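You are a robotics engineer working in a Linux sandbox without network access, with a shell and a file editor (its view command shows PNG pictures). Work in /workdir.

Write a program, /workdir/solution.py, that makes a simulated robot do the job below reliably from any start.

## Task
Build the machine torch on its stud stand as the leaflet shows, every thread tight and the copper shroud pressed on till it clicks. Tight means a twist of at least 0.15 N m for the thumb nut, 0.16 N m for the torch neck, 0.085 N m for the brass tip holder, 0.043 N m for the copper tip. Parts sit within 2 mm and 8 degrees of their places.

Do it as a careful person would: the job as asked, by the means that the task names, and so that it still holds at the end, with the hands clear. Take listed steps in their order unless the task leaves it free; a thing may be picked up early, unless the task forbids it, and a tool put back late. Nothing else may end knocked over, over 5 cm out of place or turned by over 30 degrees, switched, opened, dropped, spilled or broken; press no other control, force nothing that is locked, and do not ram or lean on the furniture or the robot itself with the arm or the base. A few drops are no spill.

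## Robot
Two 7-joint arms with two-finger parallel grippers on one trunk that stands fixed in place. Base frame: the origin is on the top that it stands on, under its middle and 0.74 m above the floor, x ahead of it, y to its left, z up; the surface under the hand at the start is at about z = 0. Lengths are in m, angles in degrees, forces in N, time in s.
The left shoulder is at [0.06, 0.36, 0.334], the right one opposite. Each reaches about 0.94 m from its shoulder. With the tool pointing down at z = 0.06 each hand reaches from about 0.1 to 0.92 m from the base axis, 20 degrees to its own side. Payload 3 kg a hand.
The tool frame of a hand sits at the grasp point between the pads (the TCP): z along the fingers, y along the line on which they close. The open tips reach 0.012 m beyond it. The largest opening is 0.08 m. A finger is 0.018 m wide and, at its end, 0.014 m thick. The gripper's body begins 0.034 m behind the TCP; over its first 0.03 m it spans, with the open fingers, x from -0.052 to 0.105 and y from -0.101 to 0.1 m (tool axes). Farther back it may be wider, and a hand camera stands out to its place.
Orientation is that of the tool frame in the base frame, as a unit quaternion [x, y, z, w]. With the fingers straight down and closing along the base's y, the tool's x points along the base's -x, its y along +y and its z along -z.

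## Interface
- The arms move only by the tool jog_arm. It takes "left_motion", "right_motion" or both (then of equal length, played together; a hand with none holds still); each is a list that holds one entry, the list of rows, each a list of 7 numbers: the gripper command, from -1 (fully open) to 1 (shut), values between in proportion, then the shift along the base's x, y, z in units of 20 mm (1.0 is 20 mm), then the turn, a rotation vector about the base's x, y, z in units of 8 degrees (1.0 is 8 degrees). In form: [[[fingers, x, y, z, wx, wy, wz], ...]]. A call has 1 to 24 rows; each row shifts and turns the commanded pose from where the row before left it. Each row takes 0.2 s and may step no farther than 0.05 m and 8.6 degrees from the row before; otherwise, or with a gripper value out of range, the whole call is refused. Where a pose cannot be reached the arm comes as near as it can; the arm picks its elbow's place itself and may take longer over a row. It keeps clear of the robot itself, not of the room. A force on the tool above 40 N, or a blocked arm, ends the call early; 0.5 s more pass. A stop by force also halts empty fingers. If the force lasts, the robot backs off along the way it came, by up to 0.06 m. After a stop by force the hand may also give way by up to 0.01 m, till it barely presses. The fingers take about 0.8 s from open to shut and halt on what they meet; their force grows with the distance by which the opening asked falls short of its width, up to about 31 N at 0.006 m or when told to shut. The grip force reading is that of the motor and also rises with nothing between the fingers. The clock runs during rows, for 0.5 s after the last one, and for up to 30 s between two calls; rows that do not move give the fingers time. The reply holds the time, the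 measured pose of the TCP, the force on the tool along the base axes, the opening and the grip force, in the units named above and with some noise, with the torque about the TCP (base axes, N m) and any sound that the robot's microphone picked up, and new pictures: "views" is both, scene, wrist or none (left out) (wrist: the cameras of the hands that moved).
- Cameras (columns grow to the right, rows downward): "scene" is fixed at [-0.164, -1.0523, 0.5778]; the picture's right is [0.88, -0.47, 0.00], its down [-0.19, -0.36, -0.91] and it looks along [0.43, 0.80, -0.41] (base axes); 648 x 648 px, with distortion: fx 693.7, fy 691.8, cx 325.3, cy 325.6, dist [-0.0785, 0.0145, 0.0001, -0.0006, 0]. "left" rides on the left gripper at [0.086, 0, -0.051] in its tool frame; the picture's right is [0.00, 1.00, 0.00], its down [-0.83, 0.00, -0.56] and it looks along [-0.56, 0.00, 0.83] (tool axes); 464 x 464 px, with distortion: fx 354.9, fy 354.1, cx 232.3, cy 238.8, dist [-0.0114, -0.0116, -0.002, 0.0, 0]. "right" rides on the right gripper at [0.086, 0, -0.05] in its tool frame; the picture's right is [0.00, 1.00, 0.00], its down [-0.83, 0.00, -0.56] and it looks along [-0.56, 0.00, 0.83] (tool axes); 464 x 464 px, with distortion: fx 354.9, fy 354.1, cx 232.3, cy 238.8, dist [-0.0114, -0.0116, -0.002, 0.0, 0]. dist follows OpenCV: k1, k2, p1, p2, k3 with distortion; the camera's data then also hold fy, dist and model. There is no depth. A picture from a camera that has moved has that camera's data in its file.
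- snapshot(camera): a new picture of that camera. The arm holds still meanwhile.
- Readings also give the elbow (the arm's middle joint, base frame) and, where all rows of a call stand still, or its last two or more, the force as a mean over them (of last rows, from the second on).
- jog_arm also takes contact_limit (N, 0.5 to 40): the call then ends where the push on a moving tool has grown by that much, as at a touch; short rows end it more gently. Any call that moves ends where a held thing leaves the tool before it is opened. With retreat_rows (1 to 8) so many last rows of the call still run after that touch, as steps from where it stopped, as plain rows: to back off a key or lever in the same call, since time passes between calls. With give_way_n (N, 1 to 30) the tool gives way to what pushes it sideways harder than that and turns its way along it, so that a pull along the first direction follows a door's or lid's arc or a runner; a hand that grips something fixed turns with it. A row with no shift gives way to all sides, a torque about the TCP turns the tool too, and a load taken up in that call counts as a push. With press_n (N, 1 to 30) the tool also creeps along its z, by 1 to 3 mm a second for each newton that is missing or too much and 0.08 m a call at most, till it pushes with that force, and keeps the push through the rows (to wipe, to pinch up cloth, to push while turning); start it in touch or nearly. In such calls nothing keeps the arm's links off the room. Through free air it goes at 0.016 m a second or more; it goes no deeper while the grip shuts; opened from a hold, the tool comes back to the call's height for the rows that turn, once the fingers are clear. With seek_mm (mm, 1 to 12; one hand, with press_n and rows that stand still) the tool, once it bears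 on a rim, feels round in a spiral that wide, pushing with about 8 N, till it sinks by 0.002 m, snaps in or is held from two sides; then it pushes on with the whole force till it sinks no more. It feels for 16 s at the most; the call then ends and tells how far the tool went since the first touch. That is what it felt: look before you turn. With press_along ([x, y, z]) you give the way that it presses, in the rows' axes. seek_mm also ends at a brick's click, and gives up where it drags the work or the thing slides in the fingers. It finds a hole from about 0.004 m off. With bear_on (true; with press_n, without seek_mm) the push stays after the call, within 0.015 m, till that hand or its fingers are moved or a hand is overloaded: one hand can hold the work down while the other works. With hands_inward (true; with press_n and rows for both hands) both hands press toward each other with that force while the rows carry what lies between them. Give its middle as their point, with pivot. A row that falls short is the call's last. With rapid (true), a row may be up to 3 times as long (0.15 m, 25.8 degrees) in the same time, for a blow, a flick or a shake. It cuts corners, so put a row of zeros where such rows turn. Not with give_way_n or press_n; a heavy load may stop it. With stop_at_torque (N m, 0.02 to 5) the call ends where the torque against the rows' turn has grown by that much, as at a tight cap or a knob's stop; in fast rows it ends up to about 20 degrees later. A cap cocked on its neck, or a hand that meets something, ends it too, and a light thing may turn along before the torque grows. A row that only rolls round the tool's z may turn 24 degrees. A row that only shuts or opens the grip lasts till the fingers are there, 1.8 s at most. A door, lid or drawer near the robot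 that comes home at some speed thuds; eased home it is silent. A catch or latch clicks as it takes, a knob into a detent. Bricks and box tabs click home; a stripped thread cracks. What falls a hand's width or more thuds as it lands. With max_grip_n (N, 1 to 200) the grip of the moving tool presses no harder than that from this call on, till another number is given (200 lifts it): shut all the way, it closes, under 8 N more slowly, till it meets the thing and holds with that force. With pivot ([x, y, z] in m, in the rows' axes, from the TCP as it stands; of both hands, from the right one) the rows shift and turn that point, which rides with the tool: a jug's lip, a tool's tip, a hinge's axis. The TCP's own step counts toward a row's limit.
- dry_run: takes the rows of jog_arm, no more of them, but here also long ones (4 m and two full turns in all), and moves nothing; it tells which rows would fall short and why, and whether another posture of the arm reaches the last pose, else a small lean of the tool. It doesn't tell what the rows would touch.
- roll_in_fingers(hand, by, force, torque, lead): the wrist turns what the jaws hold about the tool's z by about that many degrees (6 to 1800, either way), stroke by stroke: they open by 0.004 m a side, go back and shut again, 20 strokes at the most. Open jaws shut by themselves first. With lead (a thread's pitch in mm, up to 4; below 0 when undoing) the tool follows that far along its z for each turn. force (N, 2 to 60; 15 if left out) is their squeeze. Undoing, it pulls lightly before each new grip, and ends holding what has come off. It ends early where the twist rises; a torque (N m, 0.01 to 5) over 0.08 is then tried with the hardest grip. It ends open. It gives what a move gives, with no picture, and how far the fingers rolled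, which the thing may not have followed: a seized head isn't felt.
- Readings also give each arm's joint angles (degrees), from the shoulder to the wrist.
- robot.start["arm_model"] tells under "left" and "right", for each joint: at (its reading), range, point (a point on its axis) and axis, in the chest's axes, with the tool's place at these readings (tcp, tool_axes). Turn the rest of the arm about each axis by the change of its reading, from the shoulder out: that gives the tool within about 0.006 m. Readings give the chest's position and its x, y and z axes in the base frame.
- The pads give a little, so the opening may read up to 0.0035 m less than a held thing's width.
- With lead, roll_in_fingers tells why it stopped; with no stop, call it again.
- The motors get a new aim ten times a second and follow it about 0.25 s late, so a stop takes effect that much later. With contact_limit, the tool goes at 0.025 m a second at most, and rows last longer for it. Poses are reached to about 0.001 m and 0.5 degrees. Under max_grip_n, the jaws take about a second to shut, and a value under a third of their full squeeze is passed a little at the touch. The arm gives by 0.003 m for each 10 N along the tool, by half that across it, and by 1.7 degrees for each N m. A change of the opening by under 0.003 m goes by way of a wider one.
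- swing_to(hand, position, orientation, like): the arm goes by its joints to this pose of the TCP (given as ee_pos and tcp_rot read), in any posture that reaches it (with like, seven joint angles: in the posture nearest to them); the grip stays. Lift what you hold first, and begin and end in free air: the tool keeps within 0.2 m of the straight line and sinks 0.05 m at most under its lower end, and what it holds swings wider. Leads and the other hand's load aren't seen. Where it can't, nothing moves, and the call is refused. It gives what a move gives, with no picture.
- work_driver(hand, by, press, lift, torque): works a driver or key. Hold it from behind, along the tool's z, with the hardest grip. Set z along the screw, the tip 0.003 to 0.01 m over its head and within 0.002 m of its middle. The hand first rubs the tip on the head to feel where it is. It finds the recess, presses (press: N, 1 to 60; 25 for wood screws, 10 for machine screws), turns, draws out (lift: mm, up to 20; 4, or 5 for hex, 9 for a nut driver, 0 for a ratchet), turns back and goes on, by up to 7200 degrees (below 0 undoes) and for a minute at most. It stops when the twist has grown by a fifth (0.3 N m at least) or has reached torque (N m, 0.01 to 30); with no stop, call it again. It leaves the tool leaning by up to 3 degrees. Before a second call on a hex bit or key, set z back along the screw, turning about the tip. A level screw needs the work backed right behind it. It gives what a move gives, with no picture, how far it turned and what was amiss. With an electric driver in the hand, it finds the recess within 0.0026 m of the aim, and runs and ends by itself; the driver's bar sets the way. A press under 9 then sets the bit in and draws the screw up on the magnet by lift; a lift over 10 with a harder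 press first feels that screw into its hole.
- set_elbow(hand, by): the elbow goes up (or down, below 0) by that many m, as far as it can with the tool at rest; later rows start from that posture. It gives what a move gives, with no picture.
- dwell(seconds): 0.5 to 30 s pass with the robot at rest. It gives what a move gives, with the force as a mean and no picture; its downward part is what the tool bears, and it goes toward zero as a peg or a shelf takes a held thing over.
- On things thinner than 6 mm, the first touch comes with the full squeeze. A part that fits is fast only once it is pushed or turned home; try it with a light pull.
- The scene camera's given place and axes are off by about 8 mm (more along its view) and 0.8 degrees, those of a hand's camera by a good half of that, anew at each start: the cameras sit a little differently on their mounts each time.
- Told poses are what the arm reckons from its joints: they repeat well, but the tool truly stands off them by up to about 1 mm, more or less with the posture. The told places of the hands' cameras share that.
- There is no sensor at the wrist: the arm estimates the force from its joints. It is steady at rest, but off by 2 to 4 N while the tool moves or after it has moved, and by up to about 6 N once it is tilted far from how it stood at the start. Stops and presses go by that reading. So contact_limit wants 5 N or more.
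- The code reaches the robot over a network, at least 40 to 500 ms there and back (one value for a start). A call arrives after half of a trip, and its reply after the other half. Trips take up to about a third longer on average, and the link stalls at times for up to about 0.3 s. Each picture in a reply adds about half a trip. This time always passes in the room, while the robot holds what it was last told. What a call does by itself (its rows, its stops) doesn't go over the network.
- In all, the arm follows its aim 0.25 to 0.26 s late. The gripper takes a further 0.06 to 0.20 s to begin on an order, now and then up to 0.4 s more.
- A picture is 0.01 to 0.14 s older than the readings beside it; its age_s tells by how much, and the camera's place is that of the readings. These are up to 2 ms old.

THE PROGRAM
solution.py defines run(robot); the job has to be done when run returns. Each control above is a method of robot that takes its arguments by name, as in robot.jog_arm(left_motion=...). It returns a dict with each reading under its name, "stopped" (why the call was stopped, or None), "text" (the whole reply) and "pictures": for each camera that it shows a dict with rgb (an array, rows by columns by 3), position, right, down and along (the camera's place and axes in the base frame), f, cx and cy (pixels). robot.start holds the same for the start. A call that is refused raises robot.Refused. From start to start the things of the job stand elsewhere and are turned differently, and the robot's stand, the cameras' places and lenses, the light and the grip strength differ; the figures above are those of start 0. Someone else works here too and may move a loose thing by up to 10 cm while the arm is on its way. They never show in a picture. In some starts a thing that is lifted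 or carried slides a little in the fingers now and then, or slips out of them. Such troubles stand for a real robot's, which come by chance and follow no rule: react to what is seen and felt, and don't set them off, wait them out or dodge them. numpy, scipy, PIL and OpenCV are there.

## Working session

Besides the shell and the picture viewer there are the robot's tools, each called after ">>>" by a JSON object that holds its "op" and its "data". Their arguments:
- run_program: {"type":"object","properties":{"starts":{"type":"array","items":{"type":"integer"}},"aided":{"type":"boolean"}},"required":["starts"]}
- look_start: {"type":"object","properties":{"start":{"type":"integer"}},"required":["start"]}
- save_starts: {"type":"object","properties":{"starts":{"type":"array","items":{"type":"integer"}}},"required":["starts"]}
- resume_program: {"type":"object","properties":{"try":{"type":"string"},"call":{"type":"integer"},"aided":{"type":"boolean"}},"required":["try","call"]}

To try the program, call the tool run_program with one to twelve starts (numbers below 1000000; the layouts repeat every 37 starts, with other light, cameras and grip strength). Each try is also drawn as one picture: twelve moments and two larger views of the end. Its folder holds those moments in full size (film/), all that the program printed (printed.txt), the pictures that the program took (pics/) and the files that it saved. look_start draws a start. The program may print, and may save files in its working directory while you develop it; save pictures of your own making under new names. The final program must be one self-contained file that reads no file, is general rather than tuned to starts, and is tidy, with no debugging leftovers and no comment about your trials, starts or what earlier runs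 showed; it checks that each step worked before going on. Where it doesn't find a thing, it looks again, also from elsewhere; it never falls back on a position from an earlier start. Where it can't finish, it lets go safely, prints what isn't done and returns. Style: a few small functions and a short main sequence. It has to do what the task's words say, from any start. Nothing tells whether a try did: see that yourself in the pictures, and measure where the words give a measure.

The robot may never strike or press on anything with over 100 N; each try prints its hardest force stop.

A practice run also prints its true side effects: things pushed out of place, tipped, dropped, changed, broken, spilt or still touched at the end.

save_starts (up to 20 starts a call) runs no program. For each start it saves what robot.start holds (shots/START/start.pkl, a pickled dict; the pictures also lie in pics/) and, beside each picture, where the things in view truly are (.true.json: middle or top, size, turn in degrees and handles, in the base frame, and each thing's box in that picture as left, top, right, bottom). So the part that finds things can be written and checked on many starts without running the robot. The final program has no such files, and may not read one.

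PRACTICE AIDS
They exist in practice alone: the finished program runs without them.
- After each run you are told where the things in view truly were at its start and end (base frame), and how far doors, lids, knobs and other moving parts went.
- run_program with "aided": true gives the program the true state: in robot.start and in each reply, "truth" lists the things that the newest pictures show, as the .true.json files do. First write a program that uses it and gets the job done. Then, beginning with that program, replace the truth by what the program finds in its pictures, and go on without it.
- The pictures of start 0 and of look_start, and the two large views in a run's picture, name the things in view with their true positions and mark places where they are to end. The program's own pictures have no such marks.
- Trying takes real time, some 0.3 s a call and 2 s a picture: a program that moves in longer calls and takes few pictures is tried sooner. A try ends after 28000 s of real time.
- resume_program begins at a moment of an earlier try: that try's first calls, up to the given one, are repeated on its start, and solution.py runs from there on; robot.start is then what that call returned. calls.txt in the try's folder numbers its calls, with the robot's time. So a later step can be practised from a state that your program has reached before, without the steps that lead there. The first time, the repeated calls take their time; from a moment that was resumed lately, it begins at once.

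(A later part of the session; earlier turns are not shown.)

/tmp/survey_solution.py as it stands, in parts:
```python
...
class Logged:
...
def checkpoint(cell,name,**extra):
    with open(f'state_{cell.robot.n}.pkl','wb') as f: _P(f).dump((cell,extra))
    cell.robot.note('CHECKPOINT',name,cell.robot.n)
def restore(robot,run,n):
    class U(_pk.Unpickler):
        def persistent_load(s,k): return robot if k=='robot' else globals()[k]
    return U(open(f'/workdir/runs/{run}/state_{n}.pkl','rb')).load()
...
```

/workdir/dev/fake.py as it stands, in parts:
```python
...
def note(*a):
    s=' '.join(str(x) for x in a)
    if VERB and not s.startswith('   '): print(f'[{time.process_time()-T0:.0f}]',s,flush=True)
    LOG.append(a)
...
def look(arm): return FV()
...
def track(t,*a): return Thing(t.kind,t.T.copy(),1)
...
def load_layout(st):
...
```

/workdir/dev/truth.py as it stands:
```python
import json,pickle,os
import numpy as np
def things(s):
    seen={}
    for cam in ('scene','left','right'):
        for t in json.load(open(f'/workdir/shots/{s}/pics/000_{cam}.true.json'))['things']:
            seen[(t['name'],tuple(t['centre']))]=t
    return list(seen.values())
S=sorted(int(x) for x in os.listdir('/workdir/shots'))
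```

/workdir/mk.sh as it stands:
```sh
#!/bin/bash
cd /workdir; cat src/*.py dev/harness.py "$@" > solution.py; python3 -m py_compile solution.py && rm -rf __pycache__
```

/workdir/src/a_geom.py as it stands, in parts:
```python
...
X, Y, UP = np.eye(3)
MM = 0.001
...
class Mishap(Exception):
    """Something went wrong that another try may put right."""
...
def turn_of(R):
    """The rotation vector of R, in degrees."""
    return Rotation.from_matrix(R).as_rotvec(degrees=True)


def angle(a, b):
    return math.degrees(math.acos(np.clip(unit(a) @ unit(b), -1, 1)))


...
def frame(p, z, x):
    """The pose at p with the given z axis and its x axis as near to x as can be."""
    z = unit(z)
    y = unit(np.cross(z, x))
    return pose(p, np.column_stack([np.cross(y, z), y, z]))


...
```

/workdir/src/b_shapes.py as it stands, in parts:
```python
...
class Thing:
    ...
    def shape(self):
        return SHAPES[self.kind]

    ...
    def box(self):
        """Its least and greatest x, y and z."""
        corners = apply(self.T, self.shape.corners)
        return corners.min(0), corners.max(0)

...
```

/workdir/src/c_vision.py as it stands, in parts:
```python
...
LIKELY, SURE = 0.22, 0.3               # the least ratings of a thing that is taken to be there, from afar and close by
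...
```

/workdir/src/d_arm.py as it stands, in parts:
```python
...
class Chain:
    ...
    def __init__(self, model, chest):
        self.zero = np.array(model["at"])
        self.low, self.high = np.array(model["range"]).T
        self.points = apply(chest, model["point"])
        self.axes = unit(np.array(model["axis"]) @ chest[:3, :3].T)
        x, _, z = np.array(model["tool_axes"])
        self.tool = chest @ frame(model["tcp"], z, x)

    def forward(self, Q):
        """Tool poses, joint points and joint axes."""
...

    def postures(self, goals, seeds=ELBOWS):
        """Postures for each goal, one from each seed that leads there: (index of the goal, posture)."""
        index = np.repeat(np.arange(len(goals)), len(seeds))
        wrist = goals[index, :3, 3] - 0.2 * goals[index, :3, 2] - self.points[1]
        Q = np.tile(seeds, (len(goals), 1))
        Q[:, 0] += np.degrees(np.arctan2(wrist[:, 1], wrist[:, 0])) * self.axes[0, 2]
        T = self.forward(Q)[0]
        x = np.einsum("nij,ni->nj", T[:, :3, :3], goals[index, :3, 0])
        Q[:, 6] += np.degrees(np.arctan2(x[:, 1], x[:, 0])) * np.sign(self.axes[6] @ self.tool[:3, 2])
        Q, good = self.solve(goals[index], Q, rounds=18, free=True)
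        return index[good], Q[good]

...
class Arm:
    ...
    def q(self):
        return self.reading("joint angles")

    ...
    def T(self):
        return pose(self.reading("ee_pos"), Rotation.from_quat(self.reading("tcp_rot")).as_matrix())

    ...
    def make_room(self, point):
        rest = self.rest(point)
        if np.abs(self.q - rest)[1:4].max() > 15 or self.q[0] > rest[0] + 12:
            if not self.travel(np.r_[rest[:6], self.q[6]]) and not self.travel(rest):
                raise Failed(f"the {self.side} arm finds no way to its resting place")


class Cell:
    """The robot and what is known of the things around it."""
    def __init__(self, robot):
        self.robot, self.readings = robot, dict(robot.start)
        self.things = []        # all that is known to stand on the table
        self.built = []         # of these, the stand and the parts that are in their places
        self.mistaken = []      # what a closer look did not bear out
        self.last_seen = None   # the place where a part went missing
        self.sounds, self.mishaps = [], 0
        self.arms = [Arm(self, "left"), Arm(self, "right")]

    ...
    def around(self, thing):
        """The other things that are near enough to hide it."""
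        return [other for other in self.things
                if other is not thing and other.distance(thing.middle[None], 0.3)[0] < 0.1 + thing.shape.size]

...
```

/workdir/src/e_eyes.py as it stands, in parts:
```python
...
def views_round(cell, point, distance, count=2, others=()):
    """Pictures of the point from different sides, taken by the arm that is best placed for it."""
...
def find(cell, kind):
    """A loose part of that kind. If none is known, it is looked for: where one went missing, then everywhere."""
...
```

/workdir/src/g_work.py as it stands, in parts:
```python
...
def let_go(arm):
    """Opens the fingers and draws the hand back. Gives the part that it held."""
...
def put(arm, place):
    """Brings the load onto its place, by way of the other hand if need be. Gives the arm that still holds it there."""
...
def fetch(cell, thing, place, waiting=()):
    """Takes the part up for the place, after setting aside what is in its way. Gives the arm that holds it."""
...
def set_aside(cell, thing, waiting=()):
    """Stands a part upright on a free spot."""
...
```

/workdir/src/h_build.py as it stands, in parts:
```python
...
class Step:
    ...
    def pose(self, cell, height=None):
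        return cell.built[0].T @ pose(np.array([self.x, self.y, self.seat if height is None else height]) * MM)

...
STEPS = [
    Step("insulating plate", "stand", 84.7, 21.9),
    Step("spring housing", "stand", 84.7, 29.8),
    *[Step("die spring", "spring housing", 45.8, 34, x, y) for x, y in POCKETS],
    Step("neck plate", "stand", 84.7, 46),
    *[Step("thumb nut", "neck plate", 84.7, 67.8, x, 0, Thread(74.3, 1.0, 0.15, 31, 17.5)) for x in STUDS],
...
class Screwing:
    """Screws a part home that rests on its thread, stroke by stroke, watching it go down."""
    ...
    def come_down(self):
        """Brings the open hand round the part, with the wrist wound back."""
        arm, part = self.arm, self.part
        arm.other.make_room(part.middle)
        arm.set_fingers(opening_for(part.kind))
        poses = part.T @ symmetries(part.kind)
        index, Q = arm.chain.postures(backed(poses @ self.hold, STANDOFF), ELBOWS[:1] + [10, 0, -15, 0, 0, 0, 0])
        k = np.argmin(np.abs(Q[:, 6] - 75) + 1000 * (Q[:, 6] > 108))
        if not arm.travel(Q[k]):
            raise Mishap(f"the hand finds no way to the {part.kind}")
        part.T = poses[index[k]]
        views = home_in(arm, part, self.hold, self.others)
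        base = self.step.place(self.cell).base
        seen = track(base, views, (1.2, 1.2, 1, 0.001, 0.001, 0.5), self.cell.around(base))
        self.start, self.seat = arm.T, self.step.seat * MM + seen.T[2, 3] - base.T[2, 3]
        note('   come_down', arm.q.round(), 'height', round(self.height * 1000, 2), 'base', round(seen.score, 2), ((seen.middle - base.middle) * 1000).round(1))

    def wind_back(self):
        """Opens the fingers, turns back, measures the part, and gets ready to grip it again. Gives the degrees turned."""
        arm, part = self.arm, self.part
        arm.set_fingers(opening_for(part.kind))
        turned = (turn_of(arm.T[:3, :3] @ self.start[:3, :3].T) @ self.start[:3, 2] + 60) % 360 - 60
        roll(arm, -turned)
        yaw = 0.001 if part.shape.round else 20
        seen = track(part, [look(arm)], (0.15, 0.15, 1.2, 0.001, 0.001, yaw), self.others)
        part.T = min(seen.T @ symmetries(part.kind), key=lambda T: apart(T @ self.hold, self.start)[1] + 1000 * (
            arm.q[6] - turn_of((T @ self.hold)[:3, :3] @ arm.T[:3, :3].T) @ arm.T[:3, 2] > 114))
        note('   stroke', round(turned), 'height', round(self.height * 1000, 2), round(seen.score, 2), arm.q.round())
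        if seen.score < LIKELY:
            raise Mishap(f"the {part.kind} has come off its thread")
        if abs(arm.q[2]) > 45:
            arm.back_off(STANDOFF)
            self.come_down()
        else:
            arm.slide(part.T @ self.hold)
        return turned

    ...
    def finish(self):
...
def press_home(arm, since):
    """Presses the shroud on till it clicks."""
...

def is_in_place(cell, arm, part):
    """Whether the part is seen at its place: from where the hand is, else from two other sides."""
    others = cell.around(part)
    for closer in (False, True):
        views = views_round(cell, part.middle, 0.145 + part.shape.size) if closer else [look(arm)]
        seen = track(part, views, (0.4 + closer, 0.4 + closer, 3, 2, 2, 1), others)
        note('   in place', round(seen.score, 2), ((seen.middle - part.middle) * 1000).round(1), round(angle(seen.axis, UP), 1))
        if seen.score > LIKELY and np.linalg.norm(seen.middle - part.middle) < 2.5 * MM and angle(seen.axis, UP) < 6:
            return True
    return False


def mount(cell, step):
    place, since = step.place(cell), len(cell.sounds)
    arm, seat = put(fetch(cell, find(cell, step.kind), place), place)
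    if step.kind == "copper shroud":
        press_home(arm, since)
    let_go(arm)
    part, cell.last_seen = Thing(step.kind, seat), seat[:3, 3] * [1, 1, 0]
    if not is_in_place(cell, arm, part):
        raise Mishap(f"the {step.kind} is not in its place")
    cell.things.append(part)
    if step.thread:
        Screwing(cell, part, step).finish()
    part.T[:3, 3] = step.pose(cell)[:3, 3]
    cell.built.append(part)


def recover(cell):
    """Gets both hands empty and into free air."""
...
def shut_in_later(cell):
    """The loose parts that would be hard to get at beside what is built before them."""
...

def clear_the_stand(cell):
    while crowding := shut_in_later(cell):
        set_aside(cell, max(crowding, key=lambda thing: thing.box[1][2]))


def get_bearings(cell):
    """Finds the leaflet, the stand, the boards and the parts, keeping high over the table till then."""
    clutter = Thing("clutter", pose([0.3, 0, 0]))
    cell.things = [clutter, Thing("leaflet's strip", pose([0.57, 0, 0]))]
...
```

```bash
cd /workdir && cat dev/fake.py dev/harness.py dev/lg.sh dev/sh.py dev/viz.py dev/load.py dev/tf.sh
```

```text
exec(open('/workdir/dev/off.py').read()); exec(open('/workdir/dev/data.py').read())
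import traceback
VERB=os.environ.get('V')
LOG=[]
def note(*a):
    s=' '.join(str(x) for x in a)
    if VERB and not s.startswith('   '): print(f'[{time.process_time()-T0:.0f}]',s,flush=True)
    LOG.append(a)
class FakeRobot:
    class Refused(Exception): pass
    def __init__(s,cell): s.cell=cell; s.width=0; s.n=0; s.swings=0
    def out(s,arm,q,gap=None):
        T=arm.chain.forward(q)[0][0]; r={arm.side+'_joint angles':q,arm.side+'_ee_pos':T[:3,3],arm.side+'_tcp_rot':Rotation.from_matrix(T[:3,:3]).as_quat(),'stopped':None,arm.side+'_moment':[0,0,0]}
        if gap is not None: r[arm.side+'_finger_gap']=gap
        s.n+=1; return r
    def swing_to(s,hand,position,like,orientation):
        s.swings+=1; return s.out([a for a in s.cell.arms if a.side==hand][0],np.array(like))
    def jog_arm(s,left_motion=None,right_motion=None,**o):
        arm=s.cell.arms[left_motion is None]; T=arm.T; q=arm.q
        for r in (left_motion or right_motion)[0]:
            T=nudged(T,np.r_[np.array(r[1:4])*0.02,np.radians(np.array(r[4:])*8)])
            Q,ok=arm.chain.solve(T[None],q[None],5); q=Q[0]
        if not ok[0]: note('SHORT',arm.side,q.round(),sys._getframe(3).f_code.co_name,sys._getframe(4).f_code.co_name)
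        g=arm.robot_gap(q)[0]
        if g<0.011 and sys._getframe(4).f_code.co_name not in('home_in','grip','let_go') and not all(a.T[2,3]>0.1 and np.linalg.norm(a.T[:3,3]-a.other.T[:3,3])<0.15 for a in s.cell.arms): note('GUARD',round(g*1000),sys._getframe(4).f_code.co_name)
        return {**s.out(arm,q,max(0.04*(1-r[0]),s.width if r[0]>0.99 else 0)),'heard':'snap'}
class FV:
    def outline(s,*a): return [1]
def look(arm): return FV()
def refresh(*a): pass
def track(t,*a): return Thing(t.kind,t.T.copy(),1)
fit=track
def rate(*a): return 1
_grip=grip
def grip(arm,thing,width): arm.cell.robot.width=width; _grip(arm,thing,width)
def lower(arm,seat,entry): arm.slide(seat@inv(arm.load.T)); return True
def _rd(s): roll(s.arm,240); s.wind_back()
Screwing.run_down=_rd; Screwing.tighten=lambda s:None
def survey(*a): return []
def load_layout(st):
    run=[r for r in RUNS if r.endswith('start'+st)][0]
    n=sorted(int(f.split('_')[-1][:-4]) for f in glob.glob(f'/workdir/runs/{run}/state_*.pkl'))[0]
    old,_=restore(None,run,n); R=type('R',(),{'start':old.readings}); cell=Cell(R); cell.robot=FakeRobot(cell)
    K,TR=pickle.load(open(f'/workdir/known/{st}.pkl','rb')); cell.things=[Thing(*k) for k in K]
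    for t in cell.things:
        if 'holder' in t.kind: t.T=t.T@pose(R=turn(UP,30))
    FIX={'9':('thumb nut',0,[0.35,-0.246,0]),'11':('thumb nut',1,[0.407,-0.267,0]),'19':('thumb nut',1,[0.464,-0.204,0]),'15':('insulator ring',None,[0.184,-0.554,0]),'23':('die spring',3,None)}
    if st in FIX:
        k,i,p=FIX[st]
        if i is not None: t=[t for t in cell.things if t.kind==k][i]; cell.things.remove(t)
        cell.things.append(Thing(k,pose(p if p else t.middle*[1,1,0]+[0,0,0.012]),0.5))
    if st=='23': cell.things.append(Thing('plate board',pose([0.345,0.46,0],turn(UP,-90))))
    if st=='34': t=[t for t in cell.things if t.kind=='thumb nut'][1]; t.T=pose([0.408,-0.009,0.0])
    cell.built=[t for t in cell.things if t.kind=='stand']
    return cell
if __name__!='x' and not os.environ.get('NORUN'):
  for st in sys.argv[1].split(','):
    cell=load_layout(st); T0=time.process_time(); LOG.clear(); res='ok'
    import builtins
    try:
        persist(cell,clear_the_stand)
        for step in STEPS: persist(cell,mount,step)
    except Failed as e: res=f'FAILED {step.kind if len(cell.built)>1 else ""} {e}'
    except Exception: traceback.print_exc(); res='CRASH'
    ev=[]
    for a in LOG:
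        if a[0]=='PICK' and (a[3]>7 or a[4]): ev.append(f'{a[1].split()[-1]}:{a[3]}/p{a[4]:.0f}/t{a[6]}')
        elif a[0] in('ASIDE',): ev.append('ASIDE')
        elif a[0]=='HANDOVER': ev.append('HO')
        elif a[0] in('SHORT','GUARD'): ev.append(' '.join(map(str,a)))
    print(st,res,f'{time.process_time()-T0:.0f}s calls {cell.robot.n} swings {cell.robot.swings}',' '.join(ev),flush=True)

# ---- development harness
import pickle as _pk, time as _tm, os as _os, sys as _sys, traceback as _tb
np.set_printoptions(precision=4,suppress=True,linewidth=220)
class Logged:
    def __init__(s,robot,n=0):
        s._r=robot; s.Refused=robot.Refused; s.start=robot.start; s.n=n; s.t0=_tm.time(); s.f=open('calls.pkl','wb'); s.txt=open('log.txt','w',buffering=1)
        _pk.dump(('start',{},dict(robot.start),n),s.f); globals()['note']=s.note
    def note(s,*a): print(*a,file=s.txt)
    def __getattr__(s,name):
        fn=getattr(s._r,name)
        def call(**kw):
            short={k:(f'{len(v[0])}x{np.round(v[0][0],3).tolist()}' if k.endswith('motion') else np.round(v,3).tolist() if isinstance(v,(list,float)) else v) for k,v in kw.items() if k!='orientation'}
            if name=='swing_to': short=kw['hand']+str(np.round(kw['like']).astype(int).tolist())
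            try: r=fn(**kw)
            except s.Refused as e:
                s.note(f'#- {name} {short} REFUSED {e}'); raise
            s.n+=1
            _pk.dump((name,kw,dict(r),s.n),s.f); s.f.flush()
            h=kw.get('hand') or ('left' if 'left_motion' in kw else 'right' if 'right_motion' in kw else None)
            o=''
            if h and name!='dry_run' or name=='dwell':
                for h in ([h] if h else ['left','right']):
                    o+=f" p={r.get(h+'_ee_pos')} F={r.get(h+'_wrist_force')} M={r.get(h+'_moment')} g={r.get(h+'_finger_gap')} {r.get(h+'_grasp_force')}N"
            extra={k:v for k,v in r.items() if k not in('text','pictures','truth','time_s','stopped','arm_model','taken') and not k.startswith(('left_','right_','chest','left joints','right joints','stopped in'))}
            more=[l for l in r['text'].split('\n') if l.strip() and not l.startswith(('time_s','left_','right_','chest','stopped in','left joints','right joints')) and l.split(':')[0] not in extra] if name!='snapshot' else ''
            s.note(f"#{s.n} t={r.get('time_s')} rt={_tm.time()-s.t0:.0f} {name} {short}{o} {('STOP '+str(r['stopped']).split('; the commanded')[0].replace('the force on the tool changed by as much as was asked','TOUCH').replace('stopped in row ','')) if r['stopped'] else ''} {extra or ''} {more or ''}")
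            return r
        return call
import copyreg as _cr
class _P(_pk.Pickler):
    def persistent_id(s,o):
        if isinstance(o,Logged): return 'robot'
        if isinstance(o,type) and globals().get(o.__name__) is o and o.__module__==Cell.__module__: return o.__name__
    def reducer_override(s,o):
        if not isinstance(o,(type,Logged)) and globals().get(type(o).__name__) is type(o) and type(o).__module__==Cell.__module__: return (_cr._reconstructor,(type(o),object,None),o.__dict__)
        return NotImplemented
def checkpoint(cell,name,**extra):
    with open(f'state_{cell.robot.n}.pkl','wb') as f: _P(f).dump((cell,extra))
    cell.robot.note('CHECKPOINT',name,cell.robot.n)
def restore(robot,run,n):
    class U(_pk.Unpickler):
        def persistent_load(s,k): return robot if k=='robot' else globals()[k]
    return U(open(f'/workdir/runs/{run}/state_{n}.pkl','rb')).load()
def note(*a): pass
#!/bin/bash
grep -v "swing_to \(left\|right\)\[.*N *$" /workdir/runs/$1/log.txt | sed -e "s/jog_arm //; s/'\(left\|right\)_motion': /\1 /; s/ rt=[0-9]*//; s/ t=None//; s/{'camera': '\([a-z]*\)'}/\1/; s/\"[a-z]* joints allow a turn about the tool's z of: \([^\"]*\)\"//; s/'//g" | cut -c1-${2:-330}
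import sys; sys.path.insert(0,'/workdir/dev')
from load import *
import cv2
run=sys.argv[1]; S=shots(run); want=[int(a) for a in sys.argv[2].split(',')] if len(sys.argv)>2 and sys.argv[2]!='all' else [s[0] for s in S]
z=float(sys.argv[3]) if len(sys.argv)>3 else 1; cols=int(sys.argv[4]) if len(sys.argv)>4 else 3
T=[]
for n,tag,side,p,rd in S:
    if n in want:
        im=(255*(p['rgb'][:,:,::-1]/255.)**0.7).astype('uint8')
        if p['down'][2]>0: im=im[::-1,::-1]
        im=cv2.resize(im,(int(464*z),)*2,interpolation=cv2.INTER_AREA if z<1 else cv2.INTER_CUBIC); cv2.putText(im,f'{n} {side}',(3,14),0,0.5,(0,255,255),1); T.append(im)
cols=min(cols,len(T))
while len(T)%cols: T.append(T[0]*0)
cv2.imwrite('/tmp/a.png',np.vstack([np.hstack(T[i:i+cols]) for i in range(0,len(T),cols)]))
def draw(view,things,z=3,box=None,gamma=0.8):
    im=np.clip(view.rgb/view.arm.white*0.55,0,1)**gamma*255
    if box is None: box=(0,0,view.size,view.size)
    x0,y0,x1,y1=[int(v) for v in box]
    M=np.array([[z,0,-x0*z+(z-1)/2],[0,z,-y0*z+(z-1)/2]],float)
    im=np.ascontiguousarray(cv2.warpAffine(im,M,(int((x1-x0)*z),int((y1-y0)*z)),flags=cv2.INTER_CUBIC).clip(0,255).astype('uint8')[:,:,::-1])
    for t in things:
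        P,xy,n=view.outline(t)[:3]
        for p in xy@M[:,:2].T+M[:,2]: cv2.circle(im,(int(p[0]*16),int(p[1]*16)),14,(0,255,0),-1,cv2.LINE_AA,4)
    return im
def crop(view,thing,px=300,others=(),half=None):
    c=view.project(thing.middle); h=half or 1.25*math.hypot(thing.shape.radius,thing.shape.height/2)*view.focal[0]/view.depth(thing.middle)+4
    h=int(h)+1; c=c.astype(int)
    return cv2.resize(draw(view,[thing,*others],px/(2*h),(c[0]-h,c[1]-h,c[0]+h,c[1]+h)),(px,px))
def sheet(T,out,cols=6,labels=None):
    T=list(T)
    if labels:
        for m,l in zip(T,labels): cv2.putText(m,str(l),(2,12),0,0.42,(0,255,255),1)
    cols=min(cols,len(T))
    while len(T)%cols: T.append(T[0]*0)
    cv2.imwrite(out,np.vstack([np.hstack(T[i:i+cols]) for i in range(0,len(T),cols)]))
import pickle,re,numpy as np
def calls(run):
    f=open(f'/workdir/runs/{run}/calls.pkl','rb'); L=[]
    while True:
        try: L.append(pickle.load(f))
        except (EOFError,pickle.UnpicklingError): return L
def shots(run):
    "snapshots: (call number, tag line, side, picture, readings)"
    L=calls(run); tags={}; tag=''
    for l in open(f'/workdir/runs/{run}/log.txt'):
        m=re.match(r'#(\d+) ',l)
        if m: tags[int(m.group(1))]=tag
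        elif not l.startswith('#'): tag=l.strip()
    rd={}; out=[]
    for n,c in enumerate(L):
        name,kw,r=c[:3]
        if len(c)>3: n=c[3]
        if isinstance(r,str): continue
        rd={**rd,**r}
        if name=='snapshot': out.append((n,tags.get(n,''),kw['camera'],r['pictures'][kw['camera']],rd))
    return out
#!/bin/bash
cd /workdir; ./mk.sh; export OMP_NUM_THREADS=1 OPENCV_NUM_THREADS=1
rm -f /tmp/p1.png /tmp/p2.png
OUT=/tmp/p1.png python3 dev/${3:-tfind.py} $1 > /tmp/o1 2>&1 & OUT=/tmp/p2.png python3 dev/${3:-tfind.py} $2 > /tmp/o2 2>&1; wait; cat /tmp/o1 /tmp/o2
python3 -c "
import cv2,numpy as np
I=[i for i in (cv2.imread(f'/tmp/p{k}.png') for k in (1,2)) if i is not None]
if I:
    w=max(i.shape[1] for i in I); cv2.imwrite('/tmp/a.png',np.vstack([np.pad(i,((0,0),(0,w-i.shape[1]),(0,0))) for i in I]))
" 2>/dev/null
```

```bash
cd /workdir && cat dev/off.py dev/data.py && ./mk.sh && NORUN=1 python3 -c "
exec(open('dev/fake.py').read())
cell=load_layout('24')
for a in cell.arms:
    c=a.chain; print(a.side,c.zero,c.low,c.high); print(c.axes.round(2)); print(c.axes[6]@c.tool[:3,2]); print(a.q)
"
```

```text
"offline access to solution.py and saved states"
import sys,runpy,pickle,time,os; sys.path.insert(0,'/workdir/dev')
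from load import *
__name__='<run_path>'
import types; sys.modules['<run_path>']=types.ModuleType('x')
exec(compile(open('/workdir/solution.py').read(),'/workdir/solution.py','exec'))
exec(open('/workdir/dev/viz.py').read())
note=print
def views_of(run,cell,ns=None):
    out={}
    for n,tag,side,p,rd in shots(run):
        if ns is None or n in ns:
            cell.readings.update(rd); arm=[a for a in cell.arms if a.side==side][0]
            cell.call=lambda *a,**k:{'pictures':{side:p}}
            out[n]=look(arm); out[n].tool=arm.T; out[n].gap=arm.gap
    del cell.call
    return out
"survey data: cell, views, truth"
import glob,json
sys.path.insert(0,'/workdir/dev')
import truth as _truth
def survey_data(run,tags=('SURVEY',)):
    st=sorted(glob.glob(f'/workdir/runs/{run}/state_*.pkl'),key=lambda f:int(f.split('_')[-1][:-4]))[0]
    cell,ex=restore(None,run,int(st.split('_')[-1][:-4]))
    S=[s for s in shots(run) if s[1].startswith(tags)]
    for arm in cell.arms:
        px=np.concatenate([s[3]['rgb'][:340:4,::4].reshape(-1,3) for s in S if s[2]==arm.side]).astype(float)+1
        m=np.median(px,0)
        for k in range(4):
            d=np.log(px/m); near=(np.ptp(d,axis=1)<0.3/(k+1))&(np.abs(d[:,1])<0.4); m=np.median(px[near],0)
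        arm.white=m
    V=views_of(run,cell,[s[0] for s in S])
    seen={}
    for c in calls(run):
        for t in c[2].get('truth',[]): seen[(t['name'],tuple(t['centre']))]=t
    for t in _truth.things(int(run.split('start')[1])%37): seen.setdefault((t['name'],tuple(t['centre'])),t)
    return cell,list(V.values()),list(seen.values())
RUNS=[os.path.basename(r) for r in sorted(glob.glob('/workdir/runs/02[3-5]_*'))]
left [ -7.93 -19.49   1.31 146.27   0.5   53.26  -6.99] [-164.  -99. -164.    6. -164.  -33. -209.] [164.  99. 164. 174. 164. 179. 119.]
[[ 0.    0.   -1.  ]
 [-0.14  0.99  0.  ]
 [ 0.33  0.05 -0.94]
 [-0.12  0.99  0.01]
 [-0.79 -0.1   0.6 ]
 [-0.12  0.99  0.  ]
 [ 0.   -0.    1.  ]]
-1.0
[  4.3   2.5  14.3 144.8  37.3  77.4  45.9]
right [ 17.73   9.5    4.69 101.65  -0.87  68.91  22.67] [-164.  -99. -164.    6. -164.  -33. -209.] [164.  99. 164. 174. 164. 179. 119.]
[[ 0.    0.    1.  ]
 [-0.3   0.95  0.  ]
 [ 0.16  0.05  0.99]
 [-0.38  0.92  0.01]
 [ 0.86  0.36 -0.36]
 [-0.39  0.92 -0.  ]
 [-0.   -0.   -1.  ]]
1.0
[-27.3  -0.1 -22.9 135.1  -0.2  45.   50.7]
```

```bash
cd /workdir && python3 - <<'E'
import re
def sub(f,a,b):
    s=open(f).read(); assert s.count(a)==1,(f,a,s.count(a)); open(f,'w').write(s.replace(a,b))
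sub('src/d_arm.py','''        self.tool = chest @ frame(model["tcp"], z, x)
''','''        self.tool = chest @ frame(model["tcp"], z, x)
        self.clockwise = np.sign(self.axes[6] @ self.tool[:3, 2])   # the way in which the last joint does up a thread
''')
sub('src/d_arm.py',''' * np.sign(self.axes[6] @ self.tool[:3, 2])
        Q, good''',''' * self.clockwise
        Q, good''')
sub('src/d_arm.py','''    def postures(self, goals''','''    def wound(self, Q):
        """How far the last joint has gone clockwise from its stop."""
        return (Q[..., 6] - (self.low[6] if self.clockwise > 0 else self.high[6])) * self.clockwise

    def postures(self, goals''')
sub('src/h_build.py','''        k = np.argmin(np.abs(Q[:, 6] - 75) + 1000 * (Q[:, 6] > 108))
''','''        k = np.argmin(np.abs(arm.chain.wound(Q) - 42))
''')
sub('src/h_build.py','''            arm.q[6] - turn_of((T @ self.hold)[:3, :3] @ arm.T[:3, :3].T) @ arm.T[:3, 2] > 114))''','''            arm.chain.wound(arm.q) + turn_of((T @ self.hold)[:3, :3] @ arm.T[:3, :3].T) @ arm.T[:3, 2] < 5))''')
sub('src/h_build.py','''def is_in_place(cell, arm, part):
    """Whether the part is seen at its place: from where the hand is, else from two other sides."""
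    others = cell.around(part)
    for closer in (False, True):
        views = views_round(cell, part.middle, 0.145 + part.shape.size) if closer else [look(arm)]
        seen = track(part, views, (0.4 + closer, 0.4 + closer, 3, 2, 2, 1), others)
        note('   in place', round(seen.score, 2), ((seen.middle - part.middle) * 1000).round(1), round(angle(seen.axis, UP), 1))
        if seen.score > LIKELY and np.linalg.norm(seen.middle - part.middle) < 2.5 * MM and angle(seen.axis, UP) < 6:
            return True
    return False


def mount(cell, step):
    place, since = step.place(cell), len(cell.sounds)
    arm, seat = put(fetch(cell, find(cell, step.kind), place), place)
    if step.kind == "copper shroud":
        press_home(arm, since)
    let_go(arm)
    part, cell.last_seen = Thing(step.kind, seat), seat[:3, 3] * [1, 1, 0]
    if not is_in_place(cell, arm, part):
        raise Mishap(f"the {step.kind} is not in its place")
    cell.things.append(part)
    if step.thread:
        Screwing(cell, part, step).finish()
    part.T[:3, 3] = step.pose(cell)[:3, 3]
    cell.built.append(part)
''','''def check_placed(cell, part, views):
    """Makes sure that the part is at its place, by the views at hand or else from two other sides."""
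    others = cell.around(part)
    for closer in [False] * bool(views) + [True]:
        views = views_round(cell, part.middle, 0.145 + part.shape.size) if closer else views
        seen = track(part, views, (0.4 + closer, 0.4 + closer, 3, 2, 2, 1), others)
        note('   in place', round(seen.score, 2), ((seen.middle - part.middle) * 1000).round(1), round(angle(seen.axis, UP), 1))
        if seen.score > LIKELY and np.linalg.norm(seen.middle - part.middle) < 2.5 * MM and angle(seen.axis, UP) < 6:
            return
    cell.in_work, cell.last_seen = None, part.middle * [1, 1, 0]
    seen = track(part, views, (4, 4, 8, 10, 10, 1), others)
    part.T, part.score = seen.T, seen.score
    if seen.score < SURE:
        cell.things.remove(part)
    raise Mishap(f"the {part.kind} is not in its place")


def set_in(cell, step):
    """Fetches the step's part and leaves it on its place. Gives the arm that did it."""
    place, since = step.place(cell), len(cell.sounds)
    arm, seat = put(fetch(cell, find(cell, step.kind), place), place)
    if step.kind == "copper shroud":
        press_home(arm, since)
    let_go(arm)
    cell.in_work = Thing(step.kind, seat)
    cell.things.append(cell.in_work)
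    return arm


def mount(cell, step):
    """Does one step of the leaflet. After a mishap it goes on with a part that is on already."""
    views = [] if cell.in_work else [look(set_in(cell, step))]
    part = cell.in_work
    check_placed(cell, part, views)
    if step.thread:
        Screwing(cell, part, step).finish()
    part.T[:3, 3], cell.in_work = step.pose(cell)[:3, 3], None
    cell.built.append(part)
''')
sub('src/d_arm.py','''        self.mistaken = [] ''','''        self.in_work = None     # the part that is on its place but not yet checked or tight
        self.mistaken = [] ''')
sub('src/h_build.py','''def clear_the_stand(cell):
    while crowding := shut_in_later(cell):
        set_aside(cell, max(crowding, key=lambda thing: thing.box[1][2]))
''','''def clear_the_stand(cell):
    """Sets aside the parts that stand too near the stand."""
    for _ in range(5):
        crowding = shut_in_later(cell)
        if not crowding:
            return
        set_aside(cell, max(crowding, key=lambda thing: thing.box[1][2]))
''')
open('src/h_build.py','a').write('''

def stand_clear(cell):
    """Takes both hands, empty, away from the work."""
    try:
        recover(cell)
        for arm in cell.arms:
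            arm.make_room(cell.built[0].middle if cell.built else 0.4 * X)
    except (Failed, Mishap) as failure:
        print("the hands may not be clear:", failure)


def run(robot):
    cell = Cell(robot)
    try:
        get_bearings(cell)
        persist(cell, clear_the_stand)
        for step in STEPS:
            persist(cell, mount, step)
        print("the torch is built")
    except Failed as failure:
        print(f"stopped: {failure}. Not done:", ", ".join(step.kind for step in STEPS[max(0, len(cell.built) - 1):]))
    stand_clear(cell)
''')
open('dev/main.py','w').write('''
RESUME=None
_run=run; _persist=persist; _Cell=Cell
def persist(cell,job,*a):
    if RESUME and not a and len(cell.built)>1: return
    if a and STEPS.index(a[0])<len(cell.built)-1: return
    checkpoint(cell,job.__name__+' '+(a[0].kind if a else '')+f' cpu={_tm.process_time():.0f}')
    if not a:
        for t in cell.things: note('  THING',t.kind,round(t.score,2),(t.middle*1000).round(1),round(angle(t.axis,UP)))
    return _persist(cell,job,*a)
def run(robot):
    global get_bearings
    robot=Logged(robot,RESUME[1] if RESUME else 0)
    if RESUME:
        old=restore(robot,*RESUME)[0]
        def get_bearings(cell):
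            cell.__dict__.update(old.__dict__)
            for a in cell.arms: a.cell=cell
        Cell.__init__=lambda s,r:None
    try: _run(robot)
    except Exception: note('CRASH',_tb.format_exc()); raise
    note('END',f'cpu={_tm.process_time():.0f}')
''')
E
./mk.sh; export OMP_NUM_THREADS=1; (python3 dev/fake.py 0,1,2,3,4,5,6,7,8,9,10,11,12,13,14,15,16,17 > /tmp/f1 2>&1 &) ; sleep 5; ./mk.sh dev/main.py; cat /tmp/f1
```

```text
(no output)
```

>>> {"op": "run_program", "data": {"starts": [24], "aided": true}}

```text
start 24: the program ran to its end; ended at 494 s after 284 calls; force stops 1, the hardest at 40 N; side effects: die spring is still touched; picture: runs/026_start24/film.png
truly, at the start (base frame, m): insulating plate middle [0.26, 0.215, 0.023], turned -90.0 degrees; spring housing middle [0.17, 0.107, 0.008], turned 95.0 degrees; die spring middle [0.367, 0.13, 0.012], turned 51.0 degrees; die spring middle [0.485, 0.312, 0.012], turned -151.0 degrees; die spring middle [0.365, 0.439, 0.012], turned 25.0 degrees; die spring middle [0.249, 0.441, 0.012], turned 112.0 degrees; neck plate middle [0.335, 0.269, 0.031], turned -84.0 degrees; insulator ring middle [0.186, 0.001, 0.005], turned 175.0 degrees; gas diffuser middle [0.369, -0.297, 0.022], turned 152.0 degrees; thumb nut middle [0.352, -0.052, 0.008], turned -20.0 degrees; thumb nut middle [0.43, -0.044, 0.008], turned 2.0 degrees; torch neck middle [0.191, -0.06, 0.043], turned -162.0 degrees; brass tip holder middle [0.413, -0.263, 0.024], turned -171.0 degrees; copper tip middle [0.189, -0.147, 0.015], turned -98.0 degrees; copper shroud middle [0.189, -0.24, 0.029], turned -60.0 degrees; leaflet middle [0.635, 0.037, 0.133], turned -94.0 degrees
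truly, at the end (base frame, m): insulating plate middle [0.289, 0.019, 0.026], turned -90.0 degrees; spring housing middle [0.289, 0.019, 0.038], turned 90.0 degrees; die spring middle [0.302, 0.005, 0.051], turned -8.0 degrees; die spring middle [0.365, 0.439, 0.012], turned 25.0 degrees; die spring middle [0.265, 0.094, 0.267], turned 29.0 degrees; neck plate middle [0.335, 0.269, 0.031], turned -84.0 degrees; insulator ring middle [0.186, 0.001, 0.005], turned 175.0 degrees; gas diffuser middle [0.369, -0.297, 0.022], turned 152.0 degrees; thumb nut middle [0.352, -0.052, 0.008], turned -20.0 degrees; thumb nut middle [0.43, -0.044, 0.008], turned 2.0 degrees; torch neck middle [0.191, -0.06, 0.043], turned -162.0 degrees; brass tip holder middle [0.413, -0.263, 0.024], turned -171.0 degrees; copper tip middle [0.189, -0.147, 0.015], turned -98.0 degrees; copper shroud middle [0.189, -0.24, 0.029], turned -60.0 degrees; blue plate board middle [0.342, 0.269, 0.013], turned -90.0 degrees; leaflet middle [0.635, 0.037, 0.133], turned -94.0 degrees
trying again: the spring housing is not where it was
trying again: the fingers do not get round the die spring
stopped: the left hand finds no place to lay the die spring down. Not done: die spring, die spring, die spring, neck plate, thumb nut, thumb nut, torch neck, insulator ring, brass tip holder, gas diffuser, copper tip, copper shroud
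the hands may not be clear: the left hand finds no place to lay the die spring down
```

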